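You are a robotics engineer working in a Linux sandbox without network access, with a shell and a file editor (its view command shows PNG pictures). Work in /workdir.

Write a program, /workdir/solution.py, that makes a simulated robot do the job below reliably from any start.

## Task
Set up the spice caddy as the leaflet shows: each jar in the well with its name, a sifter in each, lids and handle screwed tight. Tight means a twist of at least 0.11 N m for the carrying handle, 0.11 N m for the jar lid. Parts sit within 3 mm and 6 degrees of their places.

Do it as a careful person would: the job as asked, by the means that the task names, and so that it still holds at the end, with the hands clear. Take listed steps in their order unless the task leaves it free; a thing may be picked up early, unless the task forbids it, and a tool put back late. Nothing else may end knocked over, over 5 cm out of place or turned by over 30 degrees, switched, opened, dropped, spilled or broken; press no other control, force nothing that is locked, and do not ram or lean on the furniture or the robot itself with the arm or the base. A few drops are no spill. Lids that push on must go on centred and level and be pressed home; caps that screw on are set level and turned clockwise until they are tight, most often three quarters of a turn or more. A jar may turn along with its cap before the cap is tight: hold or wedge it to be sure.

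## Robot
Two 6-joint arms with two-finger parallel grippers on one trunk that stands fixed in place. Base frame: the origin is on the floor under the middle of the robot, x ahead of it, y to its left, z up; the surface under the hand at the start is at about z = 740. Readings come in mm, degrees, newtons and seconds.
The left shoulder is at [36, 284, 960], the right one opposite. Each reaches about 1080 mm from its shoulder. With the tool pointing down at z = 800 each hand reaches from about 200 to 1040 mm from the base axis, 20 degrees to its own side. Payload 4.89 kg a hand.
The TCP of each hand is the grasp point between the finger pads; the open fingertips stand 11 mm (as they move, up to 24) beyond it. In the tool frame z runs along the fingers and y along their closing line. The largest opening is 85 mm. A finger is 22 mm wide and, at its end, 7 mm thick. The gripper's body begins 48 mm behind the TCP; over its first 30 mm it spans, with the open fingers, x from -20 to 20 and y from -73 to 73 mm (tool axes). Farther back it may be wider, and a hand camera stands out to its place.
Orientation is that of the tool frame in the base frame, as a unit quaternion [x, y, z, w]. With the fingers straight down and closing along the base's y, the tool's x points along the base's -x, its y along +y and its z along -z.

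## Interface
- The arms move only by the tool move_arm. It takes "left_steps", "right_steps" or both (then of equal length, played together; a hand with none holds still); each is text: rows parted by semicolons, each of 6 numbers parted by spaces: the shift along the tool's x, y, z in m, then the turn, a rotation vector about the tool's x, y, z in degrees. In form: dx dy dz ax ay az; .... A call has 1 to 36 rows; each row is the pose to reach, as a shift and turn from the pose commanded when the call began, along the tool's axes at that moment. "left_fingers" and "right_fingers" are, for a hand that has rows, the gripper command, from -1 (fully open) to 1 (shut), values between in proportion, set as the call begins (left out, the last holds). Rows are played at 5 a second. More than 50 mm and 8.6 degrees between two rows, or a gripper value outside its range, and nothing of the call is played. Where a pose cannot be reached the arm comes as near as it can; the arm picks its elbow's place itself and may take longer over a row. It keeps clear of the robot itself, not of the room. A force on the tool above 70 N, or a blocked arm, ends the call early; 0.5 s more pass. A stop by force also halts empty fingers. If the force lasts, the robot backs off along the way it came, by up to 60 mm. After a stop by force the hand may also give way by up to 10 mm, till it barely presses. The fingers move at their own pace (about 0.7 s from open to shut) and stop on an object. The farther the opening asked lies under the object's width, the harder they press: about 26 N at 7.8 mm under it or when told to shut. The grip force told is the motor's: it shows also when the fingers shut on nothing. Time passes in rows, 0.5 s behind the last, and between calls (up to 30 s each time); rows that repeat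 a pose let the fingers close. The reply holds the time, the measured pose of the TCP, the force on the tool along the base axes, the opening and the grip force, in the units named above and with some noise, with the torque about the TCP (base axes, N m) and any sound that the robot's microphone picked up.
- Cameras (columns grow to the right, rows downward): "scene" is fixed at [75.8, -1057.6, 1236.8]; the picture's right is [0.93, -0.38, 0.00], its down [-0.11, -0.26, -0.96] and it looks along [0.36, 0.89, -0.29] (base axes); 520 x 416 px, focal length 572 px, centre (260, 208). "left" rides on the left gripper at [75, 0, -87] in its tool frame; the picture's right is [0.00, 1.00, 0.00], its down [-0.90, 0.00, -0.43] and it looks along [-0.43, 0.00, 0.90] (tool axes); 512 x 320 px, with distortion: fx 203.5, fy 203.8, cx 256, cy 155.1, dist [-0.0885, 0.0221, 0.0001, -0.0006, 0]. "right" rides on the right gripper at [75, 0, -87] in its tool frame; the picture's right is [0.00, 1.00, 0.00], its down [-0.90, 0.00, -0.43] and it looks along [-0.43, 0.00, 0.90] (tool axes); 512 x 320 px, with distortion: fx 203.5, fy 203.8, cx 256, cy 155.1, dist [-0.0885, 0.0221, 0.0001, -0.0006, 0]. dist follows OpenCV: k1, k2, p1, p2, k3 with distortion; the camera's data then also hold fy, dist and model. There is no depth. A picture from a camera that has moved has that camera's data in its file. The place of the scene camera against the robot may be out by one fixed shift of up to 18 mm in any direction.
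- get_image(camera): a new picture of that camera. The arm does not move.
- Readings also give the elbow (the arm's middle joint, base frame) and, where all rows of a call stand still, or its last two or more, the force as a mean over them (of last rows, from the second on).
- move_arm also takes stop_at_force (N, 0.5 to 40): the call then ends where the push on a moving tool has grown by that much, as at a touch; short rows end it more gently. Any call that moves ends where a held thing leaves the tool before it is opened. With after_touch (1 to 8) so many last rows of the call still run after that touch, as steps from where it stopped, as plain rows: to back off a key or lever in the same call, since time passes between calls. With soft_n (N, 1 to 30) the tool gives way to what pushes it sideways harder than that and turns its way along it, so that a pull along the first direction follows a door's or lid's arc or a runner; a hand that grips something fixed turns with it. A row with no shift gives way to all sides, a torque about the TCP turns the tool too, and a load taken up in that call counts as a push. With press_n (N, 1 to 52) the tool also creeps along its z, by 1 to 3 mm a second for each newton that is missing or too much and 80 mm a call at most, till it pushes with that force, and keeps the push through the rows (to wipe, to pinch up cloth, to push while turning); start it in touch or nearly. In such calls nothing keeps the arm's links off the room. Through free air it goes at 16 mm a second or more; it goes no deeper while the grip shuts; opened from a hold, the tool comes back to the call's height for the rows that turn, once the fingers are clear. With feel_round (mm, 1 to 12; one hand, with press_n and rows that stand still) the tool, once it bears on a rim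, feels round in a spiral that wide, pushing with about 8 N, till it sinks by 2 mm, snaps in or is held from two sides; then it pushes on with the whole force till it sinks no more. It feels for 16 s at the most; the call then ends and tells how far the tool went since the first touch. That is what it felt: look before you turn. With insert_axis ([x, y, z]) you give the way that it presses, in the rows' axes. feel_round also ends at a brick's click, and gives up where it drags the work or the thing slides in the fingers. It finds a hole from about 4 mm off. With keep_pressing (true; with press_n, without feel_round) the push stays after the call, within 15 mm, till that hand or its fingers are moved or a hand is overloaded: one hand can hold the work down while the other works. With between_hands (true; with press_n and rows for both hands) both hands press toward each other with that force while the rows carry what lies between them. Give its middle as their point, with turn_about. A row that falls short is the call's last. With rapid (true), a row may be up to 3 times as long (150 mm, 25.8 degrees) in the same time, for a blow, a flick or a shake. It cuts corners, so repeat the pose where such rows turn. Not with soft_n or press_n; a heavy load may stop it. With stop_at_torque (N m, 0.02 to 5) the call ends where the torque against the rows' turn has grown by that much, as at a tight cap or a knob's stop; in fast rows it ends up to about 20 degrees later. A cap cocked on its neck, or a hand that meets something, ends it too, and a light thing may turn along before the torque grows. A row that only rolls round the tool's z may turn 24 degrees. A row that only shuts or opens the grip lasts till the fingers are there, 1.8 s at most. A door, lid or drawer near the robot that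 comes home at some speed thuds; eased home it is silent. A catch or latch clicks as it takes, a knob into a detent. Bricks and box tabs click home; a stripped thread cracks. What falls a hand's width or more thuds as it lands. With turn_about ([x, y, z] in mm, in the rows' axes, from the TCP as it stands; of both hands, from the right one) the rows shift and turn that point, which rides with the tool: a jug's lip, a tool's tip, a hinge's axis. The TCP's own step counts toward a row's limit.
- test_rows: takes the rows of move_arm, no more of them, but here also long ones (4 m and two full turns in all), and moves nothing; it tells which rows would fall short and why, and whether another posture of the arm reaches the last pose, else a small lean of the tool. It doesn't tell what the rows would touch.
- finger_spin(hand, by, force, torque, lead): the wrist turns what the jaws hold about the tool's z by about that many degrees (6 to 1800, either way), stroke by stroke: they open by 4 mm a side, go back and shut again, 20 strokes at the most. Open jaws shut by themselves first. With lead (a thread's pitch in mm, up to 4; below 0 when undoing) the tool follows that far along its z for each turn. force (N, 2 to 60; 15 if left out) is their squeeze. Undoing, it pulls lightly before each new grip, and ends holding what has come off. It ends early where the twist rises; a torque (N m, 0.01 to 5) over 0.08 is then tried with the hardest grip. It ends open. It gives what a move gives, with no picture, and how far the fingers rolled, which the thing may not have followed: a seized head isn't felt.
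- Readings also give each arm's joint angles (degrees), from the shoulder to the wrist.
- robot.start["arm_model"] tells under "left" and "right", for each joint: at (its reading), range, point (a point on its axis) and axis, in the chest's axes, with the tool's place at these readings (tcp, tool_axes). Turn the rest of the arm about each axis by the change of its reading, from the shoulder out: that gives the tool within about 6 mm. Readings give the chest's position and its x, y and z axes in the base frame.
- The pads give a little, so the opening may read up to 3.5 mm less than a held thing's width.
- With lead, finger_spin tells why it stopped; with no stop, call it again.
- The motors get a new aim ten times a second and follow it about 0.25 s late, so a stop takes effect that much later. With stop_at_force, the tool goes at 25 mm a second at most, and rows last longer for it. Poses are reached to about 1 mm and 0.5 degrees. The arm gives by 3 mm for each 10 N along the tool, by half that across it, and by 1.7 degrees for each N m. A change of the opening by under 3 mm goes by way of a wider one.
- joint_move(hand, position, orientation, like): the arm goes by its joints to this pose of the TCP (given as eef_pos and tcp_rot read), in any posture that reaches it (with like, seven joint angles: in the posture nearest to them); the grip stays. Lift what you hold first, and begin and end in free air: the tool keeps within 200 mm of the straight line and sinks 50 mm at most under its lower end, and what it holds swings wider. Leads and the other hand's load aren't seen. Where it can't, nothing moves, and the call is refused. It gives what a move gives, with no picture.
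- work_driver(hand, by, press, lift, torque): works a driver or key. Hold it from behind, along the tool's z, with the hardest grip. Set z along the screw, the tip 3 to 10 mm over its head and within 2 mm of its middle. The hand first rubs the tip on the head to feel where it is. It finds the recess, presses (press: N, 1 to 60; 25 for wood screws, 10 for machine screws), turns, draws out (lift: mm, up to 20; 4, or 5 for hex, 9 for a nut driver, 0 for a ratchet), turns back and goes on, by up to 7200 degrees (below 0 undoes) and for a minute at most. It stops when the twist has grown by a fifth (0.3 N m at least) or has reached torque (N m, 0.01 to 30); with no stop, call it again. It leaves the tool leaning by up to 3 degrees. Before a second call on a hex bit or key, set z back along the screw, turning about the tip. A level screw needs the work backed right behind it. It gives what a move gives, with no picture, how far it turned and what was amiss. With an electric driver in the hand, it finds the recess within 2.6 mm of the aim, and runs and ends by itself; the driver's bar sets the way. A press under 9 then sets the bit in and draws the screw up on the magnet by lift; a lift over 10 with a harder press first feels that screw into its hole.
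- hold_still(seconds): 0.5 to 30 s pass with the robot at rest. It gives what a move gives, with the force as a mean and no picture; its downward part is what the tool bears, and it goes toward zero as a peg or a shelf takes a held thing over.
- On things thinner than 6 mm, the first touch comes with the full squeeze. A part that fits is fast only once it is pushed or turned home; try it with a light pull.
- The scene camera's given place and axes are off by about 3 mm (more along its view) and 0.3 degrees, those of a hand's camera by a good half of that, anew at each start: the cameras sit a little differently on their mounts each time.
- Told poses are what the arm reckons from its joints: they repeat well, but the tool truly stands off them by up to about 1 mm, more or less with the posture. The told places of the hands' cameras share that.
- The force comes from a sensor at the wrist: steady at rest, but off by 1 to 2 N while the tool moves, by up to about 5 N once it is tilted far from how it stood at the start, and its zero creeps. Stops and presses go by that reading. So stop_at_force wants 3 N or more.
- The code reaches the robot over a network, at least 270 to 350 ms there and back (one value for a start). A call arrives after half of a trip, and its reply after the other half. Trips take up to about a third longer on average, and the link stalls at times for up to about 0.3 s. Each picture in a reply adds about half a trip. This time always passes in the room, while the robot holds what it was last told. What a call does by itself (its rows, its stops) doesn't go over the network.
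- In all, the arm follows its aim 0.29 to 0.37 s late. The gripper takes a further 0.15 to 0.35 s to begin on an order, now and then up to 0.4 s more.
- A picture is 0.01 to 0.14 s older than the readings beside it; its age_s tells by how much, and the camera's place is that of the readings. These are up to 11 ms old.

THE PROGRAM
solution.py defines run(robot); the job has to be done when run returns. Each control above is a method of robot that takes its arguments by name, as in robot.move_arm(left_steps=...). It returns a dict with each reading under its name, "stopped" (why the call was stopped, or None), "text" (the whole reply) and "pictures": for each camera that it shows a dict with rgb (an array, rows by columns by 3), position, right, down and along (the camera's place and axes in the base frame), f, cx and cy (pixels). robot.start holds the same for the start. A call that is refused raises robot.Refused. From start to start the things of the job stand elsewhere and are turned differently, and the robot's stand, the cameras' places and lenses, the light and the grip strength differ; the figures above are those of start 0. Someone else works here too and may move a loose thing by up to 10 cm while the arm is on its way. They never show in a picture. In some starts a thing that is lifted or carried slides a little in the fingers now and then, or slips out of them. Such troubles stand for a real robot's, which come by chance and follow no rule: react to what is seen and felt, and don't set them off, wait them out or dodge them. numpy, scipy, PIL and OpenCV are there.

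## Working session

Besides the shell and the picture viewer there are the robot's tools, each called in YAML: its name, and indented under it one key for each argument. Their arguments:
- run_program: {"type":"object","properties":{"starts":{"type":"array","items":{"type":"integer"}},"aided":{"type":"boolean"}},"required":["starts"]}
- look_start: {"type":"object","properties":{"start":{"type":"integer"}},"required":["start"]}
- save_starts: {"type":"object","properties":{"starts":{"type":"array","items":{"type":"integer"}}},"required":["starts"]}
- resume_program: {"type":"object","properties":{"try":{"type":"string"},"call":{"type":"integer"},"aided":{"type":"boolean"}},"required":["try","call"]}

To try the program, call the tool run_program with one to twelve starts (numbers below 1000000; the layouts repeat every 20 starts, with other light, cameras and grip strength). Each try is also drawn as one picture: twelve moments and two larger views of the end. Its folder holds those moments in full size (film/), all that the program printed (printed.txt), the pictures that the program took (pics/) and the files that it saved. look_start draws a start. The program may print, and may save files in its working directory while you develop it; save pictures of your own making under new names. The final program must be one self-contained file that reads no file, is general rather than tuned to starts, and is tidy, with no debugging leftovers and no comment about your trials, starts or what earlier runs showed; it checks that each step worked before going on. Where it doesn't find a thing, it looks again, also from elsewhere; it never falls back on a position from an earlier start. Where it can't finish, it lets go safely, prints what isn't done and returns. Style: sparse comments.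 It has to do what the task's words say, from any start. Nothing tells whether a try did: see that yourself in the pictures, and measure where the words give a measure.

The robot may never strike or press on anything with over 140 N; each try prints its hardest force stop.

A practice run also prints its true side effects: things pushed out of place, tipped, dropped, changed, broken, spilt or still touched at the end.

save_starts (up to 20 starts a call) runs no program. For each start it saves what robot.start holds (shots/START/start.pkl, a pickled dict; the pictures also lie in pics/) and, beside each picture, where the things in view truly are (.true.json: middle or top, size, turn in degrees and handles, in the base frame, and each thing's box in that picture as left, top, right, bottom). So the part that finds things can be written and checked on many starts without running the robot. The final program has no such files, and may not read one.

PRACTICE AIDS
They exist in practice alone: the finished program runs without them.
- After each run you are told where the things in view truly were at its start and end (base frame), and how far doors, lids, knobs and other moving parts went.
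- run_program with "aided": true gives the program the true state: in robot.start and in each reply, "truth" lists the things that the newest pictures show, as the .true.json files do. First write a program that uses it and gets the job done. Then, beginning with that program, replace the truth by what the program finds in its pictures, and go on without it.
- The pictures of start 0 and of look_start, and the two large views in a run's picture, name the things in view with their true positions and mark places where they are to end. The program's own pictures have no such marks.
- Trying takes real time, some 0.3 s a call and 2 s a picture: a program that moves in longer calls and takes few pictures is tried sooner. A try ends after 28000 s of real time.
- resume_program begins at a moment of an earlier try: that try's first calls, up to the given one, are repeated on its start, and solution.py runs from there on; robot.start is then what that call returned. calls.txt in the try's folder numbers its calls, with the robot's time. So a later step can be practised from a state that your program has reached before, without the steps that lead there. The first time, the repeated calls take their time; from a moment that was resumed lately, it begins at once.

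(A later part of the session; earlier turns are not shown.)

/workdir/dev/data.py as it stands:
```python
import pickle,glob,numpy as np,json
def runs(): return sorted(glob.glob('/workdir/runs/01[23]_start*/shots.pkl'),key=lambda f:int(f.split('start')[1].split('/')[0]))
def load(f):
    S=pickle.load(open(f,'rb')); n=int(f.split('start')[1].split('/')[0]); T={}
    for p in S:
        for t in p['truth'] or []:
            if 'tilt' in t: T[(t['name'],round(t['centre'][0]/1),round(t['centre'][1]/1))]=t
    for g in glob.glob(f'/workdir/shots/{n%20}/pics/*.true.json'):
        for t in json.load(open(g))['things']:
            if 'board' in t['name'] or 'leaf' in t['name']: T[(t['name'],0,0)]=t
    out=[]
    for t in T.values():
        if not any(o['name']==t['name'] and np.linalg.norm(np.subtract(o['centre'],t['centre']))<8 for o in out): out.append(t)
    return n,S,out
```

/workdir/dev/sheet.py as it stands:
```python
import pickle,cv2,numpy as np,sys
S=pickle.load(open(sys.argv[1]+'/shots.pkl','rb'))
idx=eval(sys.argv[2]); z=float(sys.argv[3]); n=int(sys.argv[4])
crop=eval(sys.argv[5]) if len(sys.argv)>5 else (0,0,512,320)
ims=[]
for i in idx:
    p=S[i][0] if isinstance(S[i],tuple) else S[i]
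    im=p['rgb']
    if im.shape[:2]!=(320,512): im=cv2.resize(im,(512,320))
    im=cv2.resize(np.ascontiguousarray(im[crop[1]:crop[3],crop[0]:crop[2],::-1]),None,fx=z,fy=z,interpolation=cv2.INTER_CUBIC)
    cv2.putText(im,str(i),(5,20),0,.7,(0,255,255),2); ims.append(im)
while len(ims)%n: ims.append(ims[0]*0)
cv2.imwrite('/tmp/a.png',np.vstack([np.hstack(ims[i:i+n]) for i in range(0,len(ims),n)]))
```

```bash
cat /tmp/ls.txt | head -120
```

```text
== 0 [572.9, 193.7, 1082.3] [607.8, -300.8, 1092.5] [0.2, -0.1, 960.0] [   75.8 -1057.6  1236.8]
   carrying handle [717.0, -117.0, 827.0] [32.0, 32.0, 150.0] -3.0 0 [752.0, 902.0] lrs 
   chives jar [630.0, -195.0, 802.0] [44.0, 44.0, 100.0] 62.0 0 [752.0, 852.0] lrs 
   garlic jar [740.0, 50.0, 802.0] [44.0, 44.0, 100.0] 24.0 0 [752.0, 852.0] lrs 
   jar lid [477.0, 3.0, 758.0] [44.0, 44.0, 24.0] -168.0 19 [739.0, 778.0] lrs 
   jar lid [486.0, -67.0, 761.0] [44.0, 44.0, 24.0] -16.0 29 [737.0, 784.0] lrs 
   jar lid [653.0, -300.0, 759.0] [44.0, 44.0, 24.0] 31.0 21 [737.0, 781.0] lrs 
   jar lid [723.0, -210.0, 764.0] [44.0, 44.0, 24.0] -110.0 0 [752.0, 776.0] lrs 
   paprika jar [703.0, -18.0, 802.0] [44.0, 44.0, 100.0] -177.0 0 [752.0, 852.0] lrs 
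   pepper jar [661.0, 265.0, 802.0] [44.0, 44.0, 100.0] 59.0 0 [752.0, 852.0] lrs 
   short walnut board [635.0, 75.0, 752.0] [720.0, 280.0, 24.0] -90.0 0 [740.0, 764.0] lrs 
   sifter insert [468.0, 325.0, 747.0] [35.0, 35.0, 14.0] 82.0 0 [740.0, 754.0] lrs 
   sifter insert [534.0, 460.0, 747.0] [35.0, 35.0, 14.0] -118.0 0 [740.0, 754.0] lrs 
   sifter insert [625.0, 463.0, 747.0] [35.0, 35.0, 14.0] 75.0 0 [740.0, 754.0] lrs 
   sifter insert [714.0, 398.0, 759.0] [35.0, 35.0, 14.0] -11.0 0 [752.0, 766.0] lrs 
   spice caddy [575.0, 75.0, 775.0] [324.0, 80.0, 47.0] -90.0 0 [752.0, 799.0] lrs 
   spice caddy leaflet [907.0, 126.0, 873.0] [420.0, 193.0, 265.0] -88.0 0 [740.0, 1005.0] lrs 
== 1 [656.3, 268.2, 1048.2] [518.4, -212.8, 1101.3] [-0.0, 0.1, 960.0] [ 187.4 -643.2 1274.6]
   carrying handle [880.0, -191.0, 815.0] [32.0, 32.0, 150.0] -66.0 0 [740.0, 890.0] lrs 
   chives jar [635.0, -131.0, 802.0] [44.0, 44.0, 100.0] -127.0 0 [752.0, 852.0] lrs 
   garlic jar [598.0, 287.0, 802.0] [44.0, 44.0, 100.0] 18.0 0 [752.0, 852.0] lrs 
   jar lid [559.0, -197.0, 764.0] [44.0, 44.0, 24.0] 178.0 0 [752.0, 776.0] lrs 
   jar lid [587.0, -308.0, 752.0] [44.0, 44.0, 24.0] 135.0 0 [740.0, 764.0] lrs 
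   jar lid [697.0, -298.0, 760.0] [44.0, 44.0, 24.0] -147.0 23 [737.0, 783.0] lrs 
   jar lid [809.0, -94.0, 764.0] [44.0, 44.0, 24.0] -97.0 0 [752.0, 776.0] lrs 
   paprika jar [657.0, 367.0, 802.0] [44.0, 44.0, 100.0] -167.0 0 [752.0, 852.0] lrs 
   pepper jar [475.0, 44.0, 762.0] [44.0, 44.0, 100.0] 168.0 90 [740.0, 784.0] lrs 
   short walnut board [685.0, 75.0, 752.0] [720.0, 280.0, 24.0] -90.0 0 [740.0, 764.0] lrs 
   sifter insert [614.0, 475.0, 747.0] [35.0, 35.0, 14.0] 50.0 0 [740.0, 754.0] lrs 
   sifter insert [703.0, 427.0, 759.0] [35.0, 35.0, 14.0] -101.0 0 [752.0, 766.0] lrs 
   sifter insert [770.0, 382.0, 759.0] [35.0, 35.0, 14.0] -50.0 0 [752.0, 766.0] lrs 
   sifter insert [790.0, 142.0, 759.0] [35.0, 35.0, 14.0] 33.0 0 [752.0, 766.0] lrs 
   spice caddy [625.0, 75.0, 775.0] [324.0, 80.0, 47.0] -90.0 0 [752.0, 799.0] lrs 
   spice caddy leaflet [962.0, 71.0, 873.0] [420.0, 193.0, 265.0] -90.0 0 [740.0, 1005.0] lrs 
== 2 [579.5, 182.1, 1113.1] [505.8, -242.6, 1085.3] [-0.1, 0.1, 960.2] [ 389.2 -841.9 1093.8]
   carrying handle [764.0, -5.0, 827.0] [32.0, 32.0, 150.0] 109.0 0 [752.0, 902.0] lrs 
   chives jar [792.0, -184.0, 802.0] [44.0, 44.0, 100.0] 164.0 0 [752.0, 852.0] lrs 
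   garlic jar [805.0, 171.0, 802.0] [44.0, 44.0, 100.0] 1.0 0 [752.0, 852.0] lrs 
   jar lid [510.0, -259.0, 752.0] [44.0, 44.0, 24.0] -130.0 0 [740.0, 764.0] lrs 
   jar lid [618.0, -299.0, 764.0] [44.0, 44.0, 24.0] 26.0 0 [752.0, 776.0] lrs 
   jar lid [673.0, -366.0, 752.0] [44.0, 44.0, 24.0] -2.0 0 [740.0, 764.0] lrs 
   jar lid [846.0, -255.0, 758.0] [44.0, 44.0, 24.0] 23.0 17 [738.0, 778.0] lrs 
   paprika jar [780.0, 245.0, 802.0] [44.0, 44.0, 100.0] 50.0 0 [752.0, 852.0] lrs 
   pepper jar [745.0, 70.0, 802.0] [44.0, 44.0, 100.0] -90.0 0 [752.0, 852.0] lrs 
   short walnut board [685.0, 25.0, 752.0] [720.0, 280.0, 24.0] -90.0 0 [740.0, 764.0] lrs 
   sifter insert [530.0, 340.0, 750.0] [35.0, 35.0, 14.0] 159.0 13 [738.0, 761.0] lrs 
   sifter insert [608.0, 290.0, 759.0] [35.0, 35.0, 14.0] 91.0 0 [752.0, 766.0] lrs 
   sifter insert [626.0, 406.0, 747.0] [35.0, 35.0, 14.0] -161.0 0 [740.0, 754.0] lrs 
   sifter insert [756.0, 383.0, 759.0] [35.0, 35.0, 14.0] -165.0 0 [752.0, 766.0] lrs 
   spice caddy [516.0, 30.0, 771.0] [324.0, 80.0, 47.0] 19.0 3 [739.0, 803.0] lrs 
== 3 [655.7, 208.9, 1074.8] [557.3, -416.8, 1049.0] [-0.2, -0.2, 960.0] [ 129.3 -782.2 1190. ]
   carrying handle [515.0, -164.0, 815.0] [32.0, 32.0, 150.0] -64.0 0 [740.0, 890.0] lrs 
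   chives jar [806.0, -146.0, 802.0] [44.0, 44.0, 100.0] -105.0 0 [752.0, 852.0] lrs 
   garlic jar [579.0, 117.0, 802.0] [44.0, 44.0, 100.0] 75.0 0 [752.0, 852.0] lrs 
   jar lid [513.0, -255.0, 752.0] [44.0, 44.0, 24.0] -35.0 0 [740.0, 764.0] lrs 
   jar lid [525.0, -335.0, 758.0] [44.0, 44.0, 24.0] -105.0 18 [738.0, 778.0] lrs 
   jar lid [668.0, -410.0, 752.0] [44.0, 44.0, 24.0] 27.0 0 [740.0, 764.0] lrs 
   jar lid [705.0, -177.0, 764.0] [44.0, 44.0, 24.0] -166.0 0 [752.0, 776.0] lrs 
   paprika jar [771.0, 183.0, 802.0] [44.0, 44.0, 100.0] -9.0 0 [752.0, 852.0] lrs 
   pepper jar [625.0, -144.0, 802.0] [44.0, 44.0, 100.0] -127.0 0 [752.0, 852.0] lrs 
   short walnut board [685.0, -25.0, 752.0] [720.0, 280.0, 24.0] -90.0 0 [740.0, 764.0] lrs 
   sifter insert [511.0, 122.0, 747.0] [35.0, 35.0, 14.0] 160.0 0 [740.0, 754.0] lrs 
   sifter insert [581.0, 297.0, 759.0] [35.0, 35.0, 14.0] -179.0 0 [752.0, 766.0] lrs 
   sifter insert [616.0, 357.0, 747.0] [35.0, 35.0, 14.0] -114.0 0 [740.0, 754.0] lrs 
   sifter insert [750.0, 285.0, 759.0] [35.0, 35.0, 14.0] 26.0 0 [752.0, 766.0] lrs 
   spice caddy [544.0, -36.0, 772.0] [324.0, 80.0, 47.0] 175.0 3 [739.0, 805.0] lrs 
== 4 [549.8, 109.4, 1057.8] [560.5, -408.0, 1101.4] [-0.0, -0.0, 960.0] [ 152.3 -766.7 1196.3]
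   carrying handle [761.0, -351.0, 827.0] [32.0, 32.0, 150.0] -118.0 0 [752.0, 902.0] lrs 
   chives jar [849.0, -389.0, 802.0] [44.0, 44.0, 100.0] 45.0 0 [752.0, 852.0] lrs 
   garlic jar [780.0, 99.0, 802.0] [44.0, 44.0, 100.0] -91.0 0 [752.0, 852.0] lrs 
   jar lid [546.0, -231.0, 752.0] [44.0, 44.0, 24.0] 19.0 0 [740.0, 764.0] lrs 
   jar lid [610.0, -321.0, 764.0] [44.0, 44.0, 24.0] 103.0 0 [752.0, 776.0] lrs 
   jar lid [678.0, -419.0, 752.0] [44.0, 44.0, 24.0] -110.0 0 [740.0, 764.0] lrs 
   jar lid [748.0, -275.0, 764.0] [44.0, 44.0, 24.0] 32.0 0 [752.0, 776.0] lrs 
   paprika jar [821.0, -46.0, 802.0] [44.0, 44.0, 100.0] 95.0 0 [752.0, 852.0] lrs 
   pepper jar [692.0, 296.0, 802.0] [44.0, 44.0, 100.0] -143.0 0 [752.0, 852.0] lrs 
   short walnut board [718.0, -36.0, 752.0] [720.0, 280.0, 24.0] -91.0 0 [740.0, 764.0] lrs 
   sifter insert [583.0, 210.0, 759.0] [35.0, 35.0, 14.0] -31.0 0 [752.0, 766.0] lrs 
   sifter insert [606.0, 298.0, 759.0] [35.0, 35.0, 14.0] -33.0 0 [752.0, 766.0] lrs 
   sifter insert [738.0, 203.0, 759.0] [35.0, 35.0, 14.0] -171.0 0 [752.0, 766.0] lrs 
   sifter insert [803.0, 210.0, 759.0] [35.0, 35.0, 14.0] 115.0 0 [752.0, 766.0] lrs 
   spice caddy [597.0, -18.0, 773.0] [324.0, 80.0, 47.0] -123.0 3 [744.0, 802.0] lrs 
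== 5 [581.6, 177.5, 1104.2] [570.8, -298.3, 1076.2] [0.1, -0.1, 960.0] [ -82.6 -676.5 1219.8]
   carrying handle [740.0, -362.0, 753.0] [32.0, 32.0, 150.0] 177.0 87 [728.0, 778.0] lrs 
   chives jar [394.0, -229.0, 762.0] [44.0, 44.0, 100.0] -103.0 90 [740.0, 784.0] lrs 
   garlic jar [729.0, 290.0, 802.0] [44.0, 44.0, 100.0] 134.0 0 [752.0, 852.0] lrs 
   jar lid [481.0, -31.0, 759.0] [44.0, 44.0, 24.0] 23.0 22 [738.0, 781.0] lrs 
   jar lid [578.0, -305.0, 758.0] [44.0, 44.0, 24.0] 178.0 18 [740.0, 777.0] lrs 
   jar lid [684.0, 71.0, 764.0] [44.0, 44.0, 24.0] 70.0 0 [752.0, 776.0] lrs 
   jar lid [801.0, -215.0, 752.0] [44.0, 44.0, 24.0] 143.0 0 [740.0, 764.0] lrs 
   paprika jar [740.0, -98.0, 802.0] [44.0, 44.0, 100.0] -110.0 0 [752.0, 852.0] lrs 
   pepper jar [556.0, -173.0, 802.0] [44.0, 44.0, 100.0] 176.0 0 [752.0, 852.0] lrs 
   short walnut board [635.0, 75.0, 752.0] [720.0, 280.0, 24.0] -90.0 0 [740.0, 764.0] lrs 
   sifter insert [485.0, 110.0, 753.0] [35.0, 35.0, 14.0] -59.0 36 [733.0, 773.0] lrs 
   sifter insert [485.0, 231.0, 753.0] [35.0, 35.0, 14.0] -95.0 37 [736.0, 771.0] lrs 
   sifter insert [567.0, 290.0, 759.0] [35.0, 35.0, 14.0] 81.0 0 [752.0, 766.0] lrs 
   sifter insert [647.0, 473.0, 747.0] [35.0, 35.0, 14.0] 146.0 0 [740.0, 754.0] lrs 
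   spice caddy [575.0, 75.0, 775.0] [324.0, 80.0, 47.0] -90.0 0 [752.0, 799.0] lrs 
   spice caddy leaflet [906.0, 141.0, 873.0] [420.0, 193.0, 265.0] -93.0 0 [740.0, 1005.0] lrs 
== 6 [549.9, 108.4, 1113.3] [510.4, -339.1, 1058.2] [-0.0, -0.0, 960.1] [ -163.7 -1384.8  1532.7]
   carrying handle [812.0, 23.0, 827.0] [32.0, 32.0, 150.0] 103.0 0 [752.0, 902.0] lrs 
   chives jar [814.0, -332.0, 802.0] [44.0, 44.0, 100.0] 136.0 0 [752.0, 852.0] lrs 
   garlic jar [589.0, -109.0, 802.0] [44.0, 44.0, 100.0] -59.0 0 [752.0, 852.0] lrs 
   jar lid [526.0, -365.0, 758.0] [44.0, 44.0, 24.0] -90.0 19 [740.0, 777.0] lrs 
   jar lid [685.0, -180.0, 764.0] [44.0, 44.0, 24.0] -63.0 0 [752.0, 776.0] lrs 
   jar lid [715.0, -398.0, 760.0] [44.0, 44.0, 24.0] -109.0 23 [738.0, 782.0] lrs 
   jar lid [769.0, -233.0, 764.0] [44.0, 44.0, 24.0] -87.0 0 [752.0, 776.0] lrs 
   paprika jar [600.0, -280.0, 802.0] [44.0, 44.0, 100.0] 104.0 0 [752.0, 852.0] lrs 
   pepper jar [772.0, 281.0, 802.0] [44.0, 44.0, 100.0] -37.0 0 [752.0, 852.0] lrs 
   short walnut board [685.0, -25.0, 752.0] [720.0, 280.0, 24.0] -90.0 0 [740.0, 764.0] lrs 
   sifter insert [566.0, 344.0, 753.0] [35.0, 35.0, 14.0] -152.0 39 [733.0, 774.0] lrs 
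   sifter insert [675.0, -102.0, 759.0] [35.0, 35.0, 14.0] 163.0 0 [752.0, 766.0] lrs 
   sifter insert [691.0, 319.0, 759.0] [35.0, 35.0, 14.0] 113.0 0 [752.0, 766.0] lrs 
   sifter insert [808.0, 203.0, 759.0] [35.0, 35.0, 14.0] -113.0 0 [752.0, 766.0] lrs 
   spice caddy [523.0, 73.0, 771.0] [324.0, 80.0, 47.0] -18.0 3 [739.0, 803.0] lrs 
== 7 [589.9, 306.8, 1065.3] [635.1, -164.1, 1021.6] [-0.1, 0.1, 960.0] [-124.3 -867.8 1368.1]
   carrying handle [551.0, -110.0, 827.0] [32.0, 32.0, 150.0] 111.0 0 [752.0, 902.0] lrs 
   chives jar [805.0, 98.0, 802.0] [44.0, 44.0, 100.0] 117.0 0 [752.0, 852.0] lrs 
   garlic jar [636.0, 500.0, 762.0] [44.0, 44.0, 100.0] -90.0 90 [740.0, 784.0] lrs 
   jar lid [601.0, -175.0, 764.0] [44.0, 44.0, 24.0] 159.0 0 [752.0, 776.0] lrs 
```

```bash
cd /workdir; python3 dev/sheet.py runs/013_start30 "range(0,12)" 1.25 3; cp /tmp/a.png /tmp/a1.png; python3 -c "
import pickle
for r in ('005','006','007','008'):
    S=pickle.load(open(f'runs/{r}_start0/shots.pkl','rb'));print(r,len(S))
"; python3 dev/sheet.py runs/007_start0 "range(0,12)" 1.25 3; cp /tmp/a.png /tmp/a2.png
```

```text
005 19
006 5
007 13
008 6
```

View /tmp/a1.png

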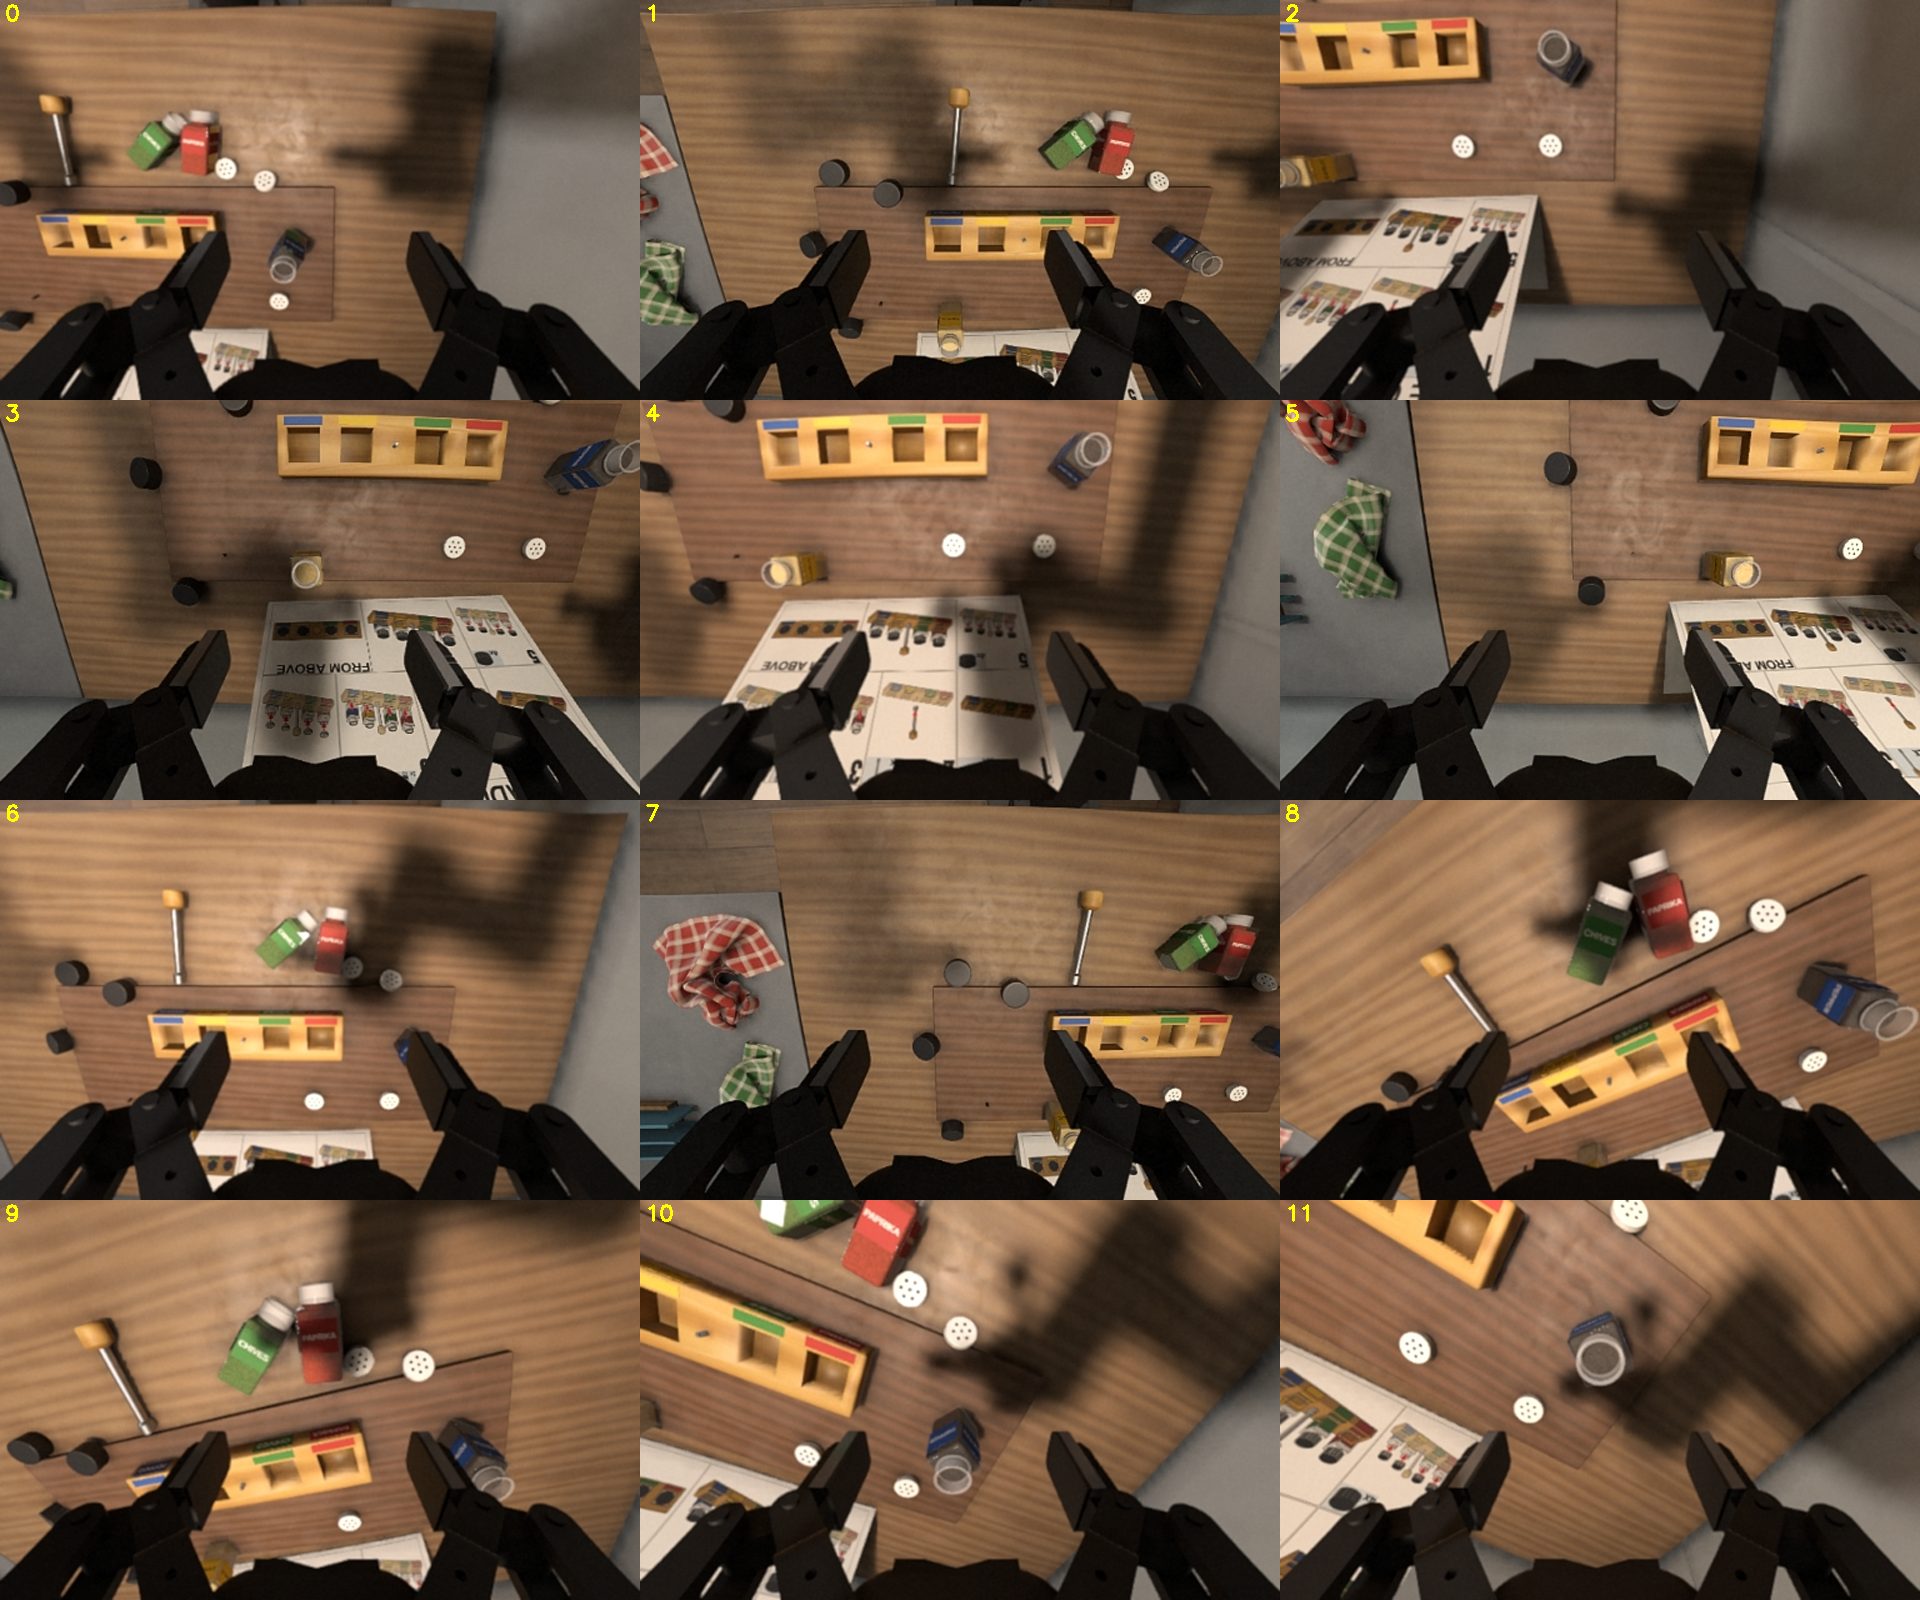

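View /tmp/a2.png

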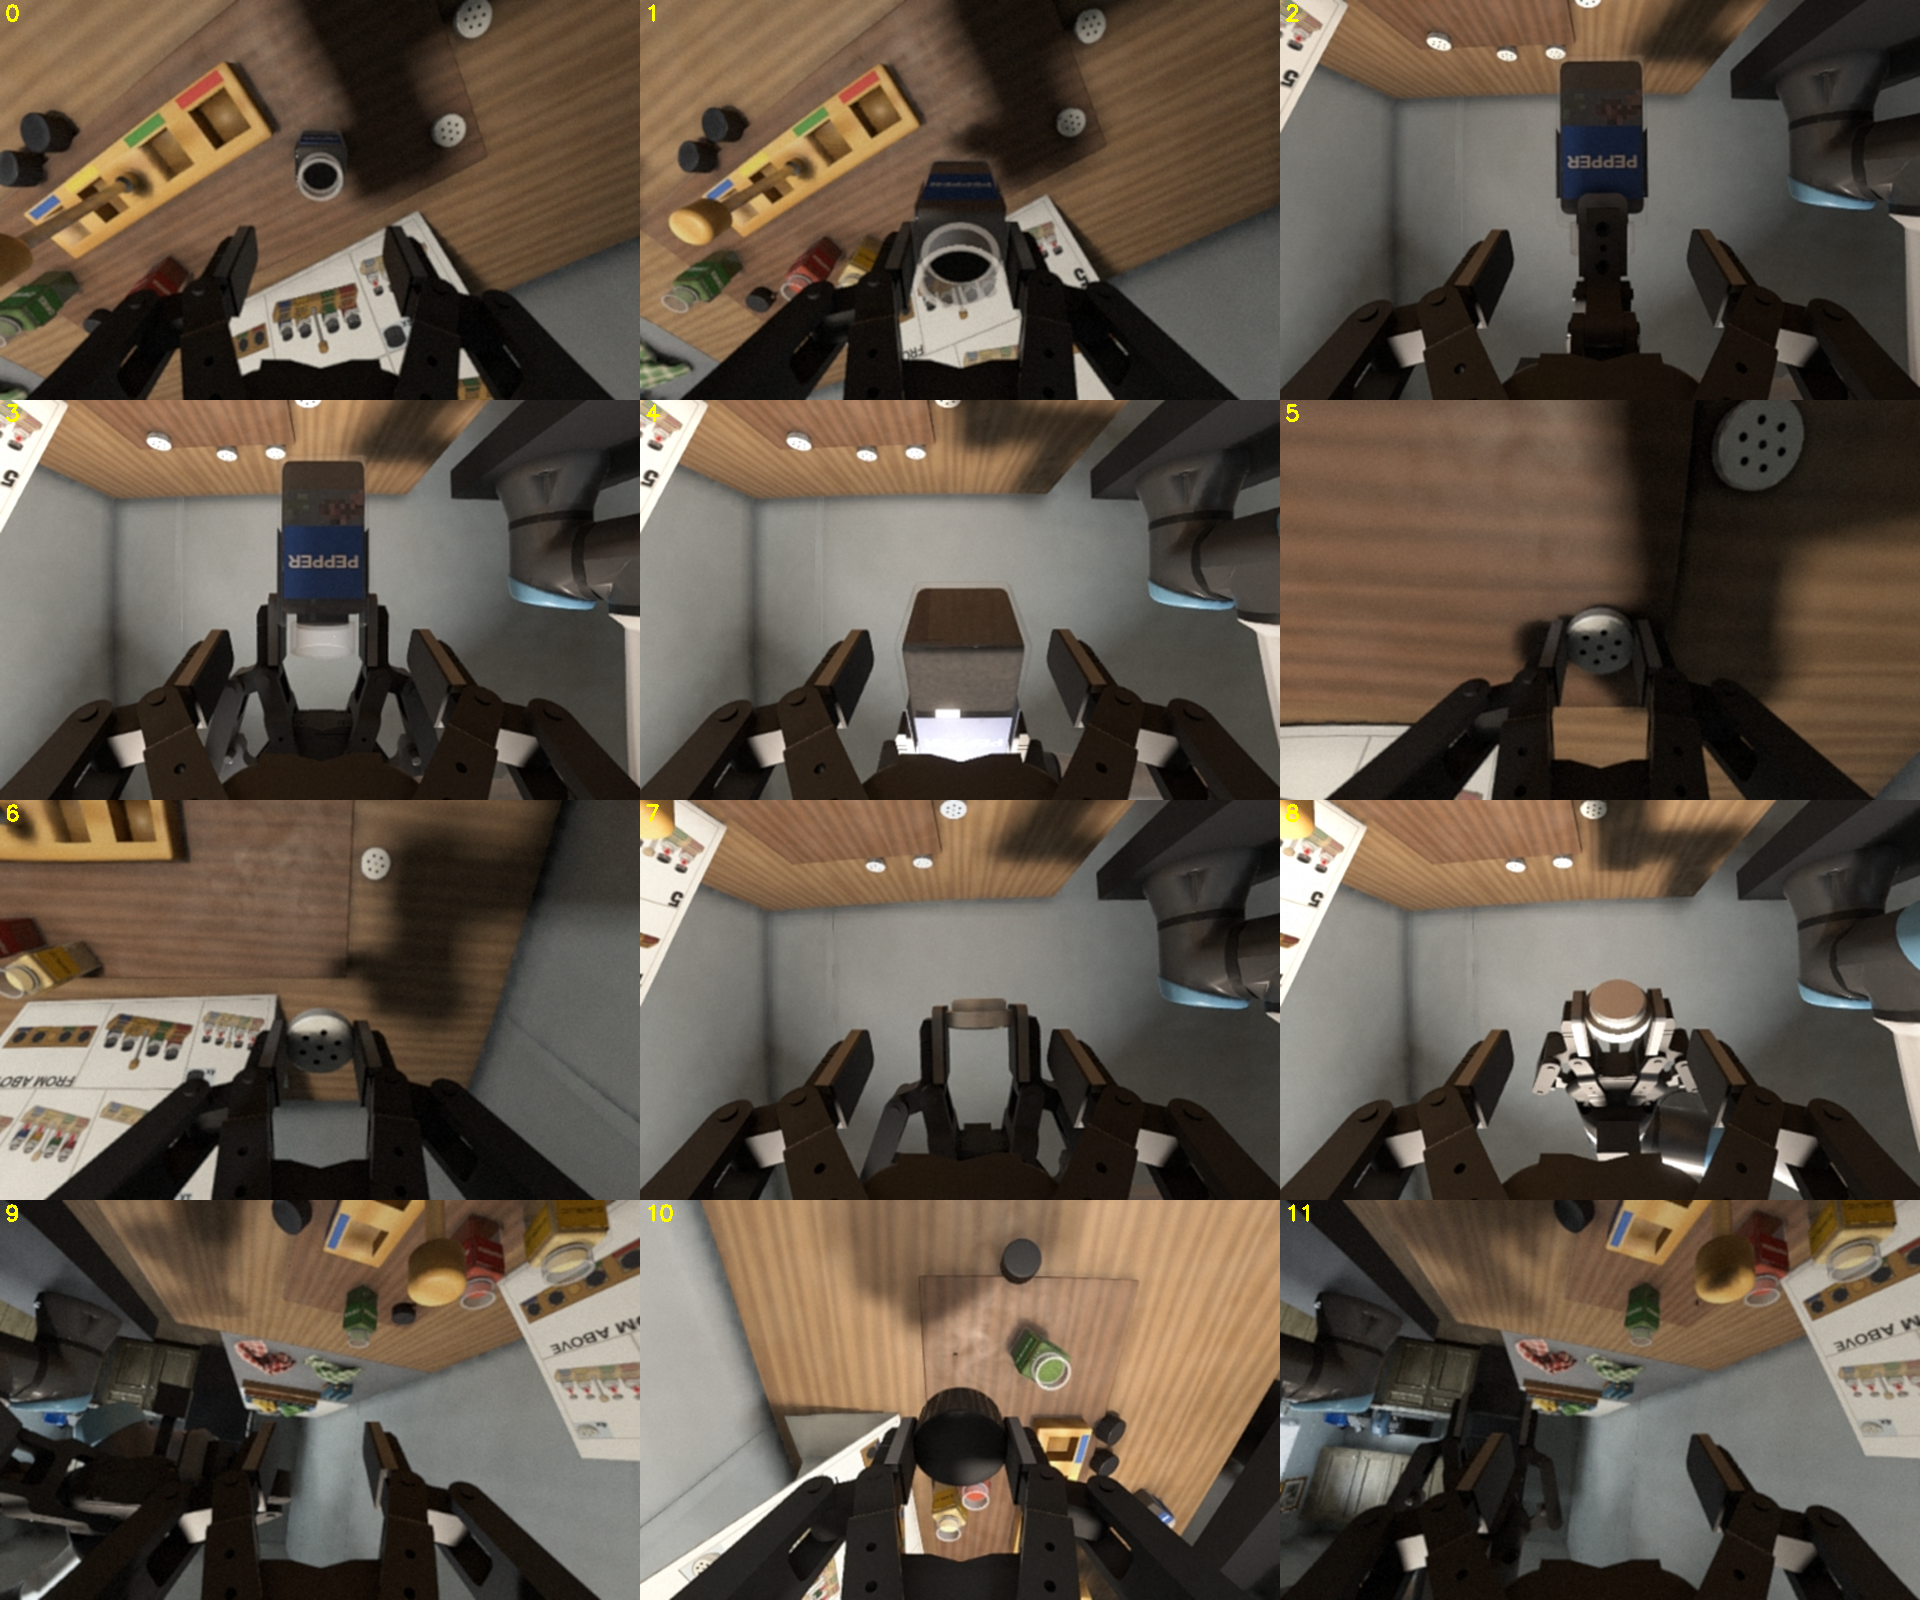

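```bash
cd /workdir; python3 -c "
import pickle,numpy as np
s=pickle.load(open('shots/0/start.pkl','rb'))
for h in ('left','right'):
    m=s['arm_model'][h]
    print(h, type(m)); 
    for k,v in m.items():
        if isinstance(v,list) and isinstance(v[0],dict):
            for j in v: print('  ',j)
        else: print(k,v)
print([k for k in s.keys()])
print({k:v for k,v in s['pictures']['left'].items() if k!='rgb'})
"; python3 dev/sheet.py runs/008_start0 "range(0,6)" 1.25 3; cp /tmp/a.png /tmp/a1.png;python3 dev/sheet.py runs/006_start0 "range(0,5)" 1.25 3; python3 -c "
import cv2,numpy as np
cv2.imwrite('/tmp/a.png',np.vstack([cv2.imread('/tmp/a1.png'),cv2.imread('/tmp/a.png')]))"
```

```text
left <class 'dict'>
at [10.0, 7.68, 0.0, 90.64, 98.29, 89.98, 10.07]
range [[-170.0, 170.0], [-95.0, 112.0], [0.0, 0.0], [2.0, 164.0], [-66.0, 273.0], [-170.0, 170.0], [-175.0, 175.0]]
point [[60.0, 420.0, 0.0], [36.0, 284.1, 0.0], [36.0, 284.1, 0.0], [114.7, 403.2, 421.2], [496.7, 335.9, 364.5], [474.6, 210.8, 364.5], [573.1, 193.4, 264.5]]
axis [[0.0, 0.0, -1.0], [0.1737, 0.9848, 0.0], [0.0, 0.0, 0.0], [0.1737, 0.9848, 0.0], [-0.1737, -0.9848, 0.0], [0.9848, -0.1737, -0.0004], [0.0004, 0.0003, 1.0]]
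slides [False, False, False, False, False, False, False]
tcp [573.0, 193.4, 122.4]
tool_axes [[-1.0, -0.0011, 0.0004], [-0.0011, 1.0, -0.0003], [-0.0004, -0.0003, -1.0]]
right <class 'dict'>
at [-1.61, 7.48, 0.0, 89.38, 96.8, 89.99, -1.54]
range [[-170.0, 170.0], [-95.0, 112.0], [0.0, 0.0], [2.0, 164.0], [-66.0, 273.0], [-170.0, 170.0], [-175.0, 175.0]]
point [[60.0, -420.0, 0.0], [63.9, -282.1, 0.0], [63.9, -282.1, 0.0], [115.5, -414.6, 421.4], [504.6, -425.5, 374.6], [508.1, -298.5, 374.6], [608.0, -301.3, 274.5]]
axis [[0.0, 0.0, 1.0], [0.0281, 0.9996, 0.0], [0.0, 0.0, 0.0], [0.0281, 0.9996, 0.0], [-0.0281, -0.9996, 0.0], [-0.9996, 0.0281, 0.0011], [-0.0011, 0.0002, -1.0]]
slides [False, False, False, False, False, False, False]
tcp [607.8, -301.3, 132.4]
tool_axes [[-1.0, 0.0012, 0.0011], [0.0012, 1.0, 0.0002], [-0.0011, 0.0002, -1.0]]
['stopped', 'text', 'clock', 'left_eef_pos', 'left_tcp_rot', 'left_wrist_force', 'left_wrist_torque', 'left_grip_width', 'left_grasp_force', 'left_joint angles', 'left_elbow', 'right_eef_pos', 'right_tcp_rot', 'right_wrist_force', 'right_wrist_torque', 'right_grip_width', 'right_grasp_force', 'right_joint angles', 'right_elbow', 'chest position', 'chest axes', 'pictures', 'arm_model']
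{'position': array([ 497.9,  194.4, 1170.4]), 'right': array([-2.5e-03,  1.0e+00,  8.0e-04]), 'down': array([0.9035, 0.0019, 0.4287]), 'along': array([ 0.4287,  0.0018, -0.9035]), 'f': 203.5, 'cx': 256.0, 'cy': 155.1, 'fy': 203.8, 'dist': array([-0.0885,  0.0221,  0.0001, -0.0006,  0.    ]), 'model': 'radial', 'age_s': 0.051}
```

View /tmp/a.png

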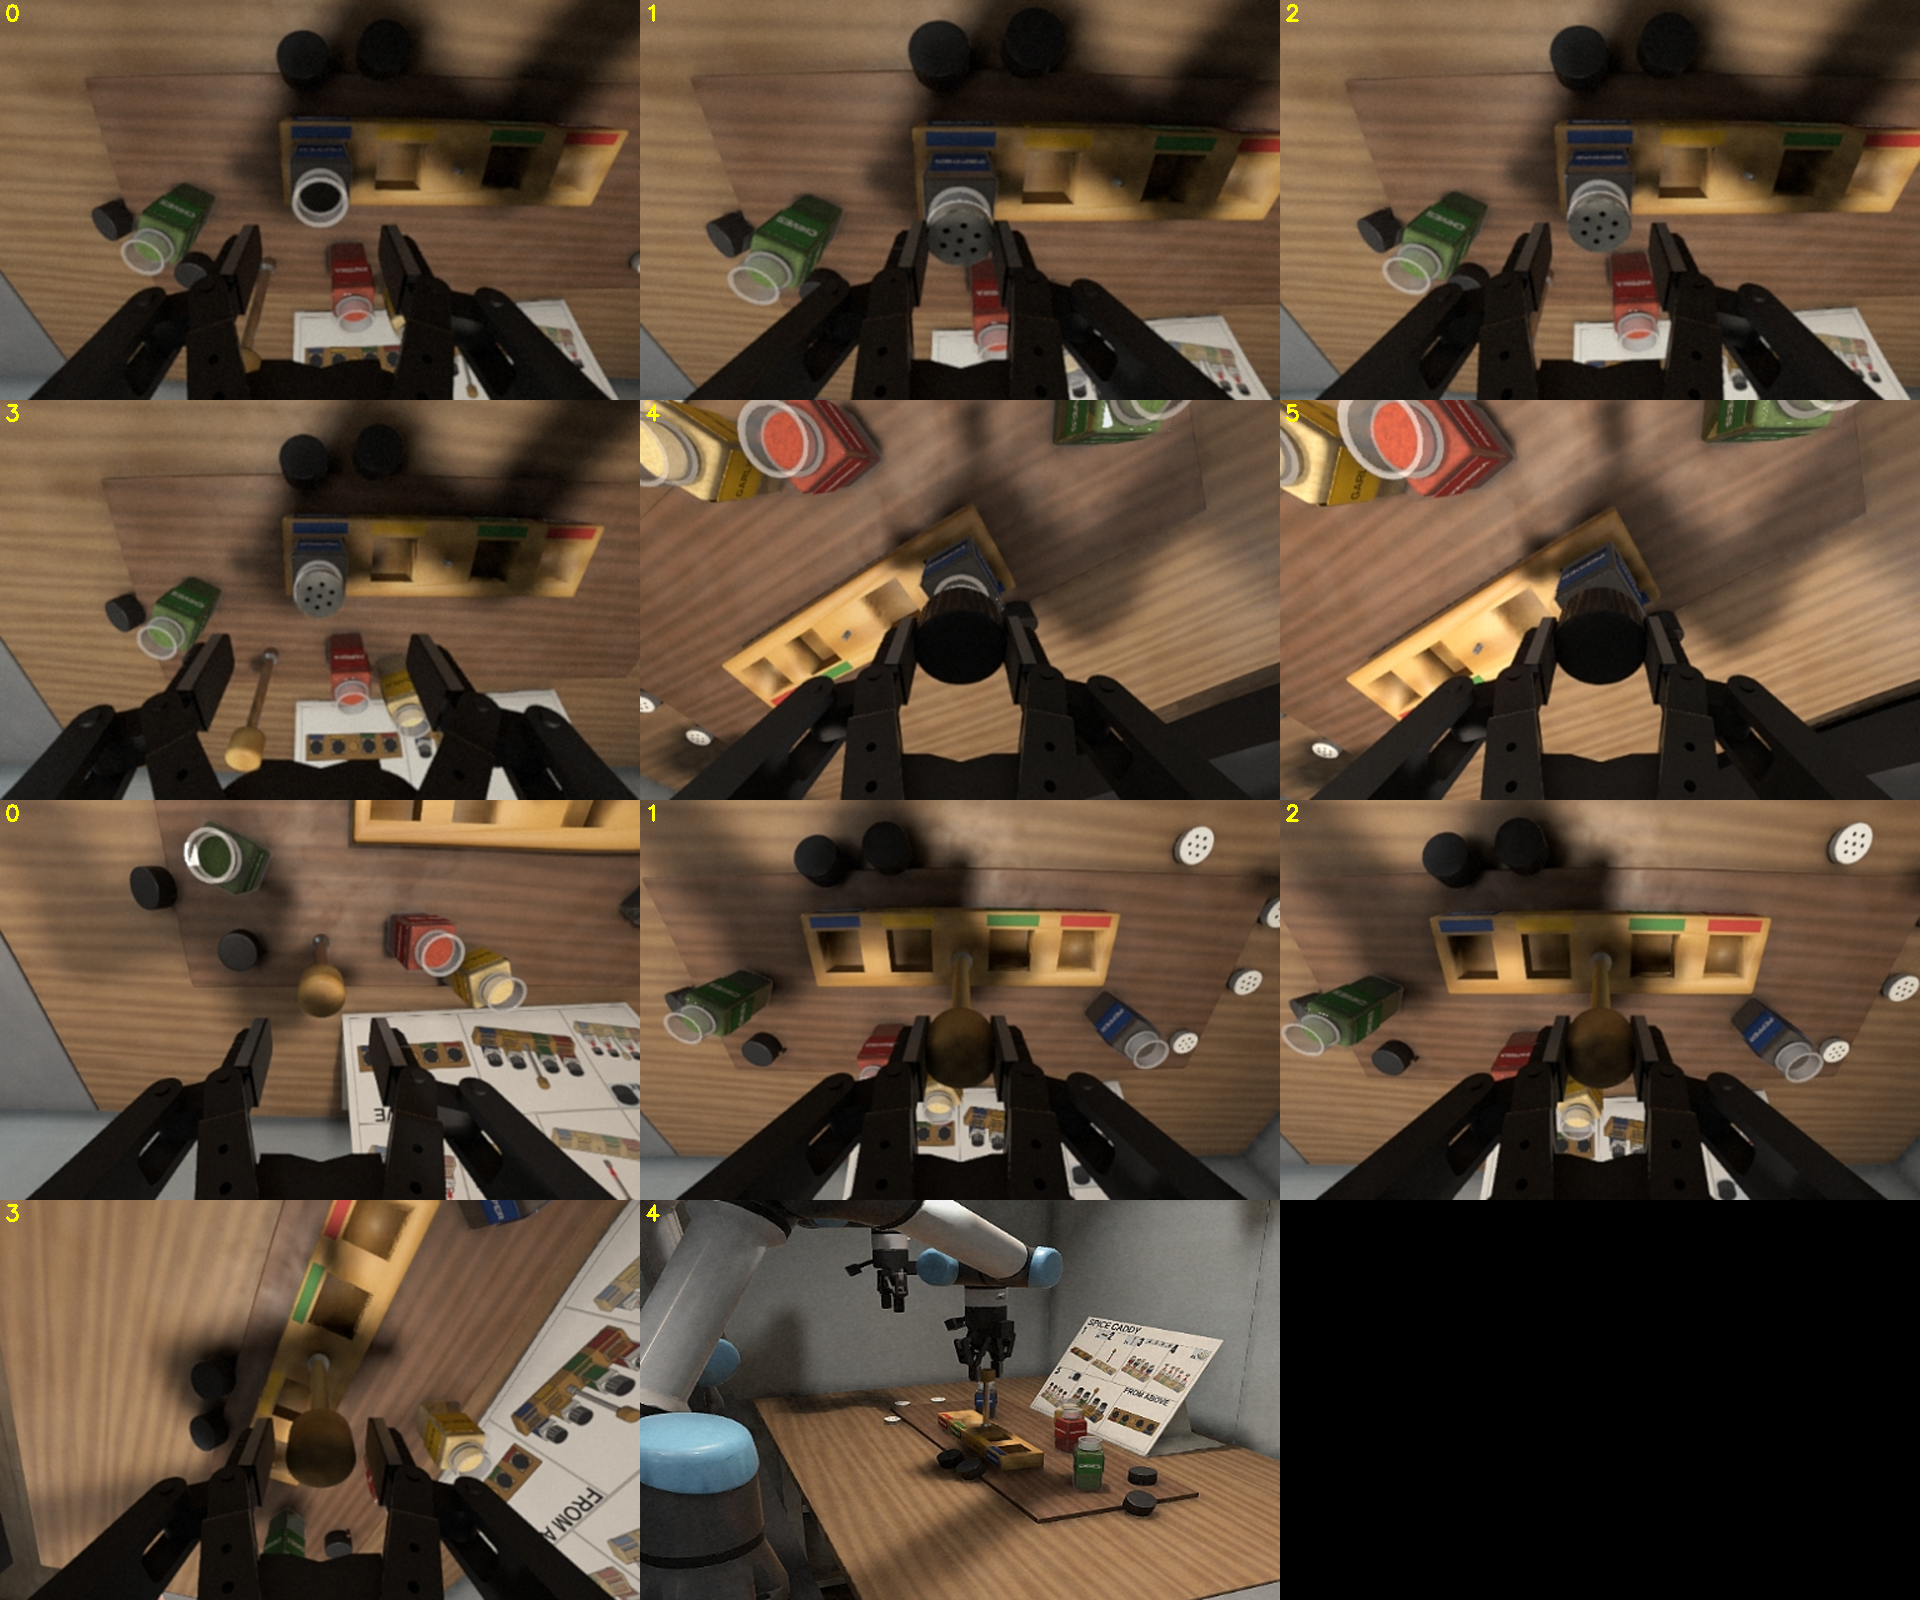

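```bash
cd /workdir/dev; cat > /tmp/t.py <<'E'
import sys; sys.path.insert(0,'/workdir/dev')
from data import *
import cv2
from scipy.spatial.transform import Rotation as Rot
np.set_printoptions(suppress=True,precision=2,linewidth=200)
ims=[]
for f in runs()[:8]:
    n,S,T=load(f)
    for h in('left','right'):
        V=[p for p in S if p['hand']==h]
        o=np.array([p['tcp'][1].T@(p['position']-p['tcp'][0]) for p in V])
        a=np.array([p['tcp'][1].T@p['along'] for p in V])
        print(n,h,np.median(o,0),o.std(0),np.median(a,0)*100,V[0]['f'],V[0]['cy'])
        m=np.mean([p['rgb'] for p in V],0)
        ims.append(cv2.resize((255*(m[170:270,120:392,::-1]/255)**.5).astype(np.uint8),None,fx=2,fy=2,interpolation=cv2.INTER_CUBIC))
cv2.imwrite('/tmp/a.png',np.vstack([np.hstack(ims[i:i+3]) for i in range(0,15,3)]))
import pickle
for n in range(5):
    s=pickle.load(open(f'/workdir/shots/{n}/start.pkl','rb'))
    for h in('left','right'):
        R=Rot.from_quat(s[h+'_tcp_rot']).as_matrix();p=s['pictures'][h]
        print(n,h,R.T@(p['position']-s[h+'_eef_pos']),R.T@p['along']*100,R.T@p['right']*100)
E
python3 /tmp/t.py
```

```text
21 left [ 76.57  -0.98 -87.25] [0.18 0.39 0.36] [-43.06   0.25  90.26] 203.5 155.1
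21 right [ 75.69  -0.02 -87.34] [0.45 0.65 0.53] [-43.06   0.05  90.26] 203.5 155.1
22 left [ 75.4    0.72 -87.67] [0.29 0.23 0.37] [-43.05   0.1   90.26] 203.5 155.1
22 right [ 74.58   0.39 -87.43] [0.34 0.24 0.2 ] [-43.01   0.05  90.28] 203.5 155.1
23 left [ 74.12  -0.19 -87.77] [0.17 0.4  0.22] [-43.01  -0.05  90.27] 203.5 155.1
23 right [ 75.23  -0.58 -87.32] [0.24 0.33 0.27] [-43.13   0.02  90.22] 203.5 155.1
24 left [ 75.71  -1.12 -87.69] [0.37 0.51 0.24] [-43.01  -0.08  90.28] 203.5 155.1
24 right [ 75.87   0.01 -87.37] [0.21 0.34 0.22] [-43.12  -0.04  90.23] 203.5 155.1
25 left [ 75.5    0.98 -87.7 ] [0.32 0.37 0.3 ] [-42.99   0.11  90.29] 203.5 155.1
25 right [ 74.45   0.59 -87.47] [0.48 0.38 0.3 ] [-42.9    0.13  90.33] 203.5 155.1
26 left [ 75.59  -0.81 -87.93] [0.4  0.38 0.38] [-42.82  -0.05  90.38] 203.5 155.1
26 right [ 75.62   0.43 -87.29] [0.18 0.29 0.44] [-42.92  -0.05  90.32] 203.5 155.1
27 left [ 73.96   0.23 -87.72] [0.26 0.4  0.23] [-42.89  -0.03  90.34] 203.5 155.1
27 right [ 74.56  -0.68 -87.53] [0.18 0.28 0.25] [-42.86   0.02  90.35] 203.5 155.1
28 left [ 74.41  -0.2  -87.66] [0.39 0.23 0.29] [-43.07   0.02  90.25] 203.5 155.1
28 right [ 75.14  -0.65 -87.35] [0.33 0.41 0.38] [-43.1    0.04  90.23] 203.5 155.1
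0 left [ 75.     0.85 -88.1 ] [-42.87   0.09  90.35] [  0.05 100.    -0.08]
0 right [ 74.27   0.1  -87.25] [-43.     0.12  90.27] [  0.03 100.    -0.12]
1 left [ 74.2    0.93 -87.7 ] [-43.08  -0.26  90.24] [ -0.  100.    0.3]
1 right [ 74.4  -0.7 -87.5] [-43.02  -0.15  90.27] [  0.   100.     0.17]
2 left [ 75.9  -0.1 -87.9] [-42.94  -0.09  90.31] [ -0.05 100.     0.08]
2 right [ 75.32   0.63 -87.45] [-42.93  -0.12  90.32] [ -0.03 100.     0.12]
3 left [ 75.8    0.93 -87.7 ] [-43.07   0.07  90.24] [  0.13 100.    -0.01]
3 right [ 74.8   0.5 -87.4] [-43.05   0.04  90.27] [  0.11 100.     0.  ]
4 left [ 75.8   1.1 -87.9] [-42.99  -0.03  90.29] [  0.14 100.     0.1 ]
4 right [ 74.4   0.7 -87.4] [-42.91  -0.01  90.32] [  0.14 100.     0.07]
```

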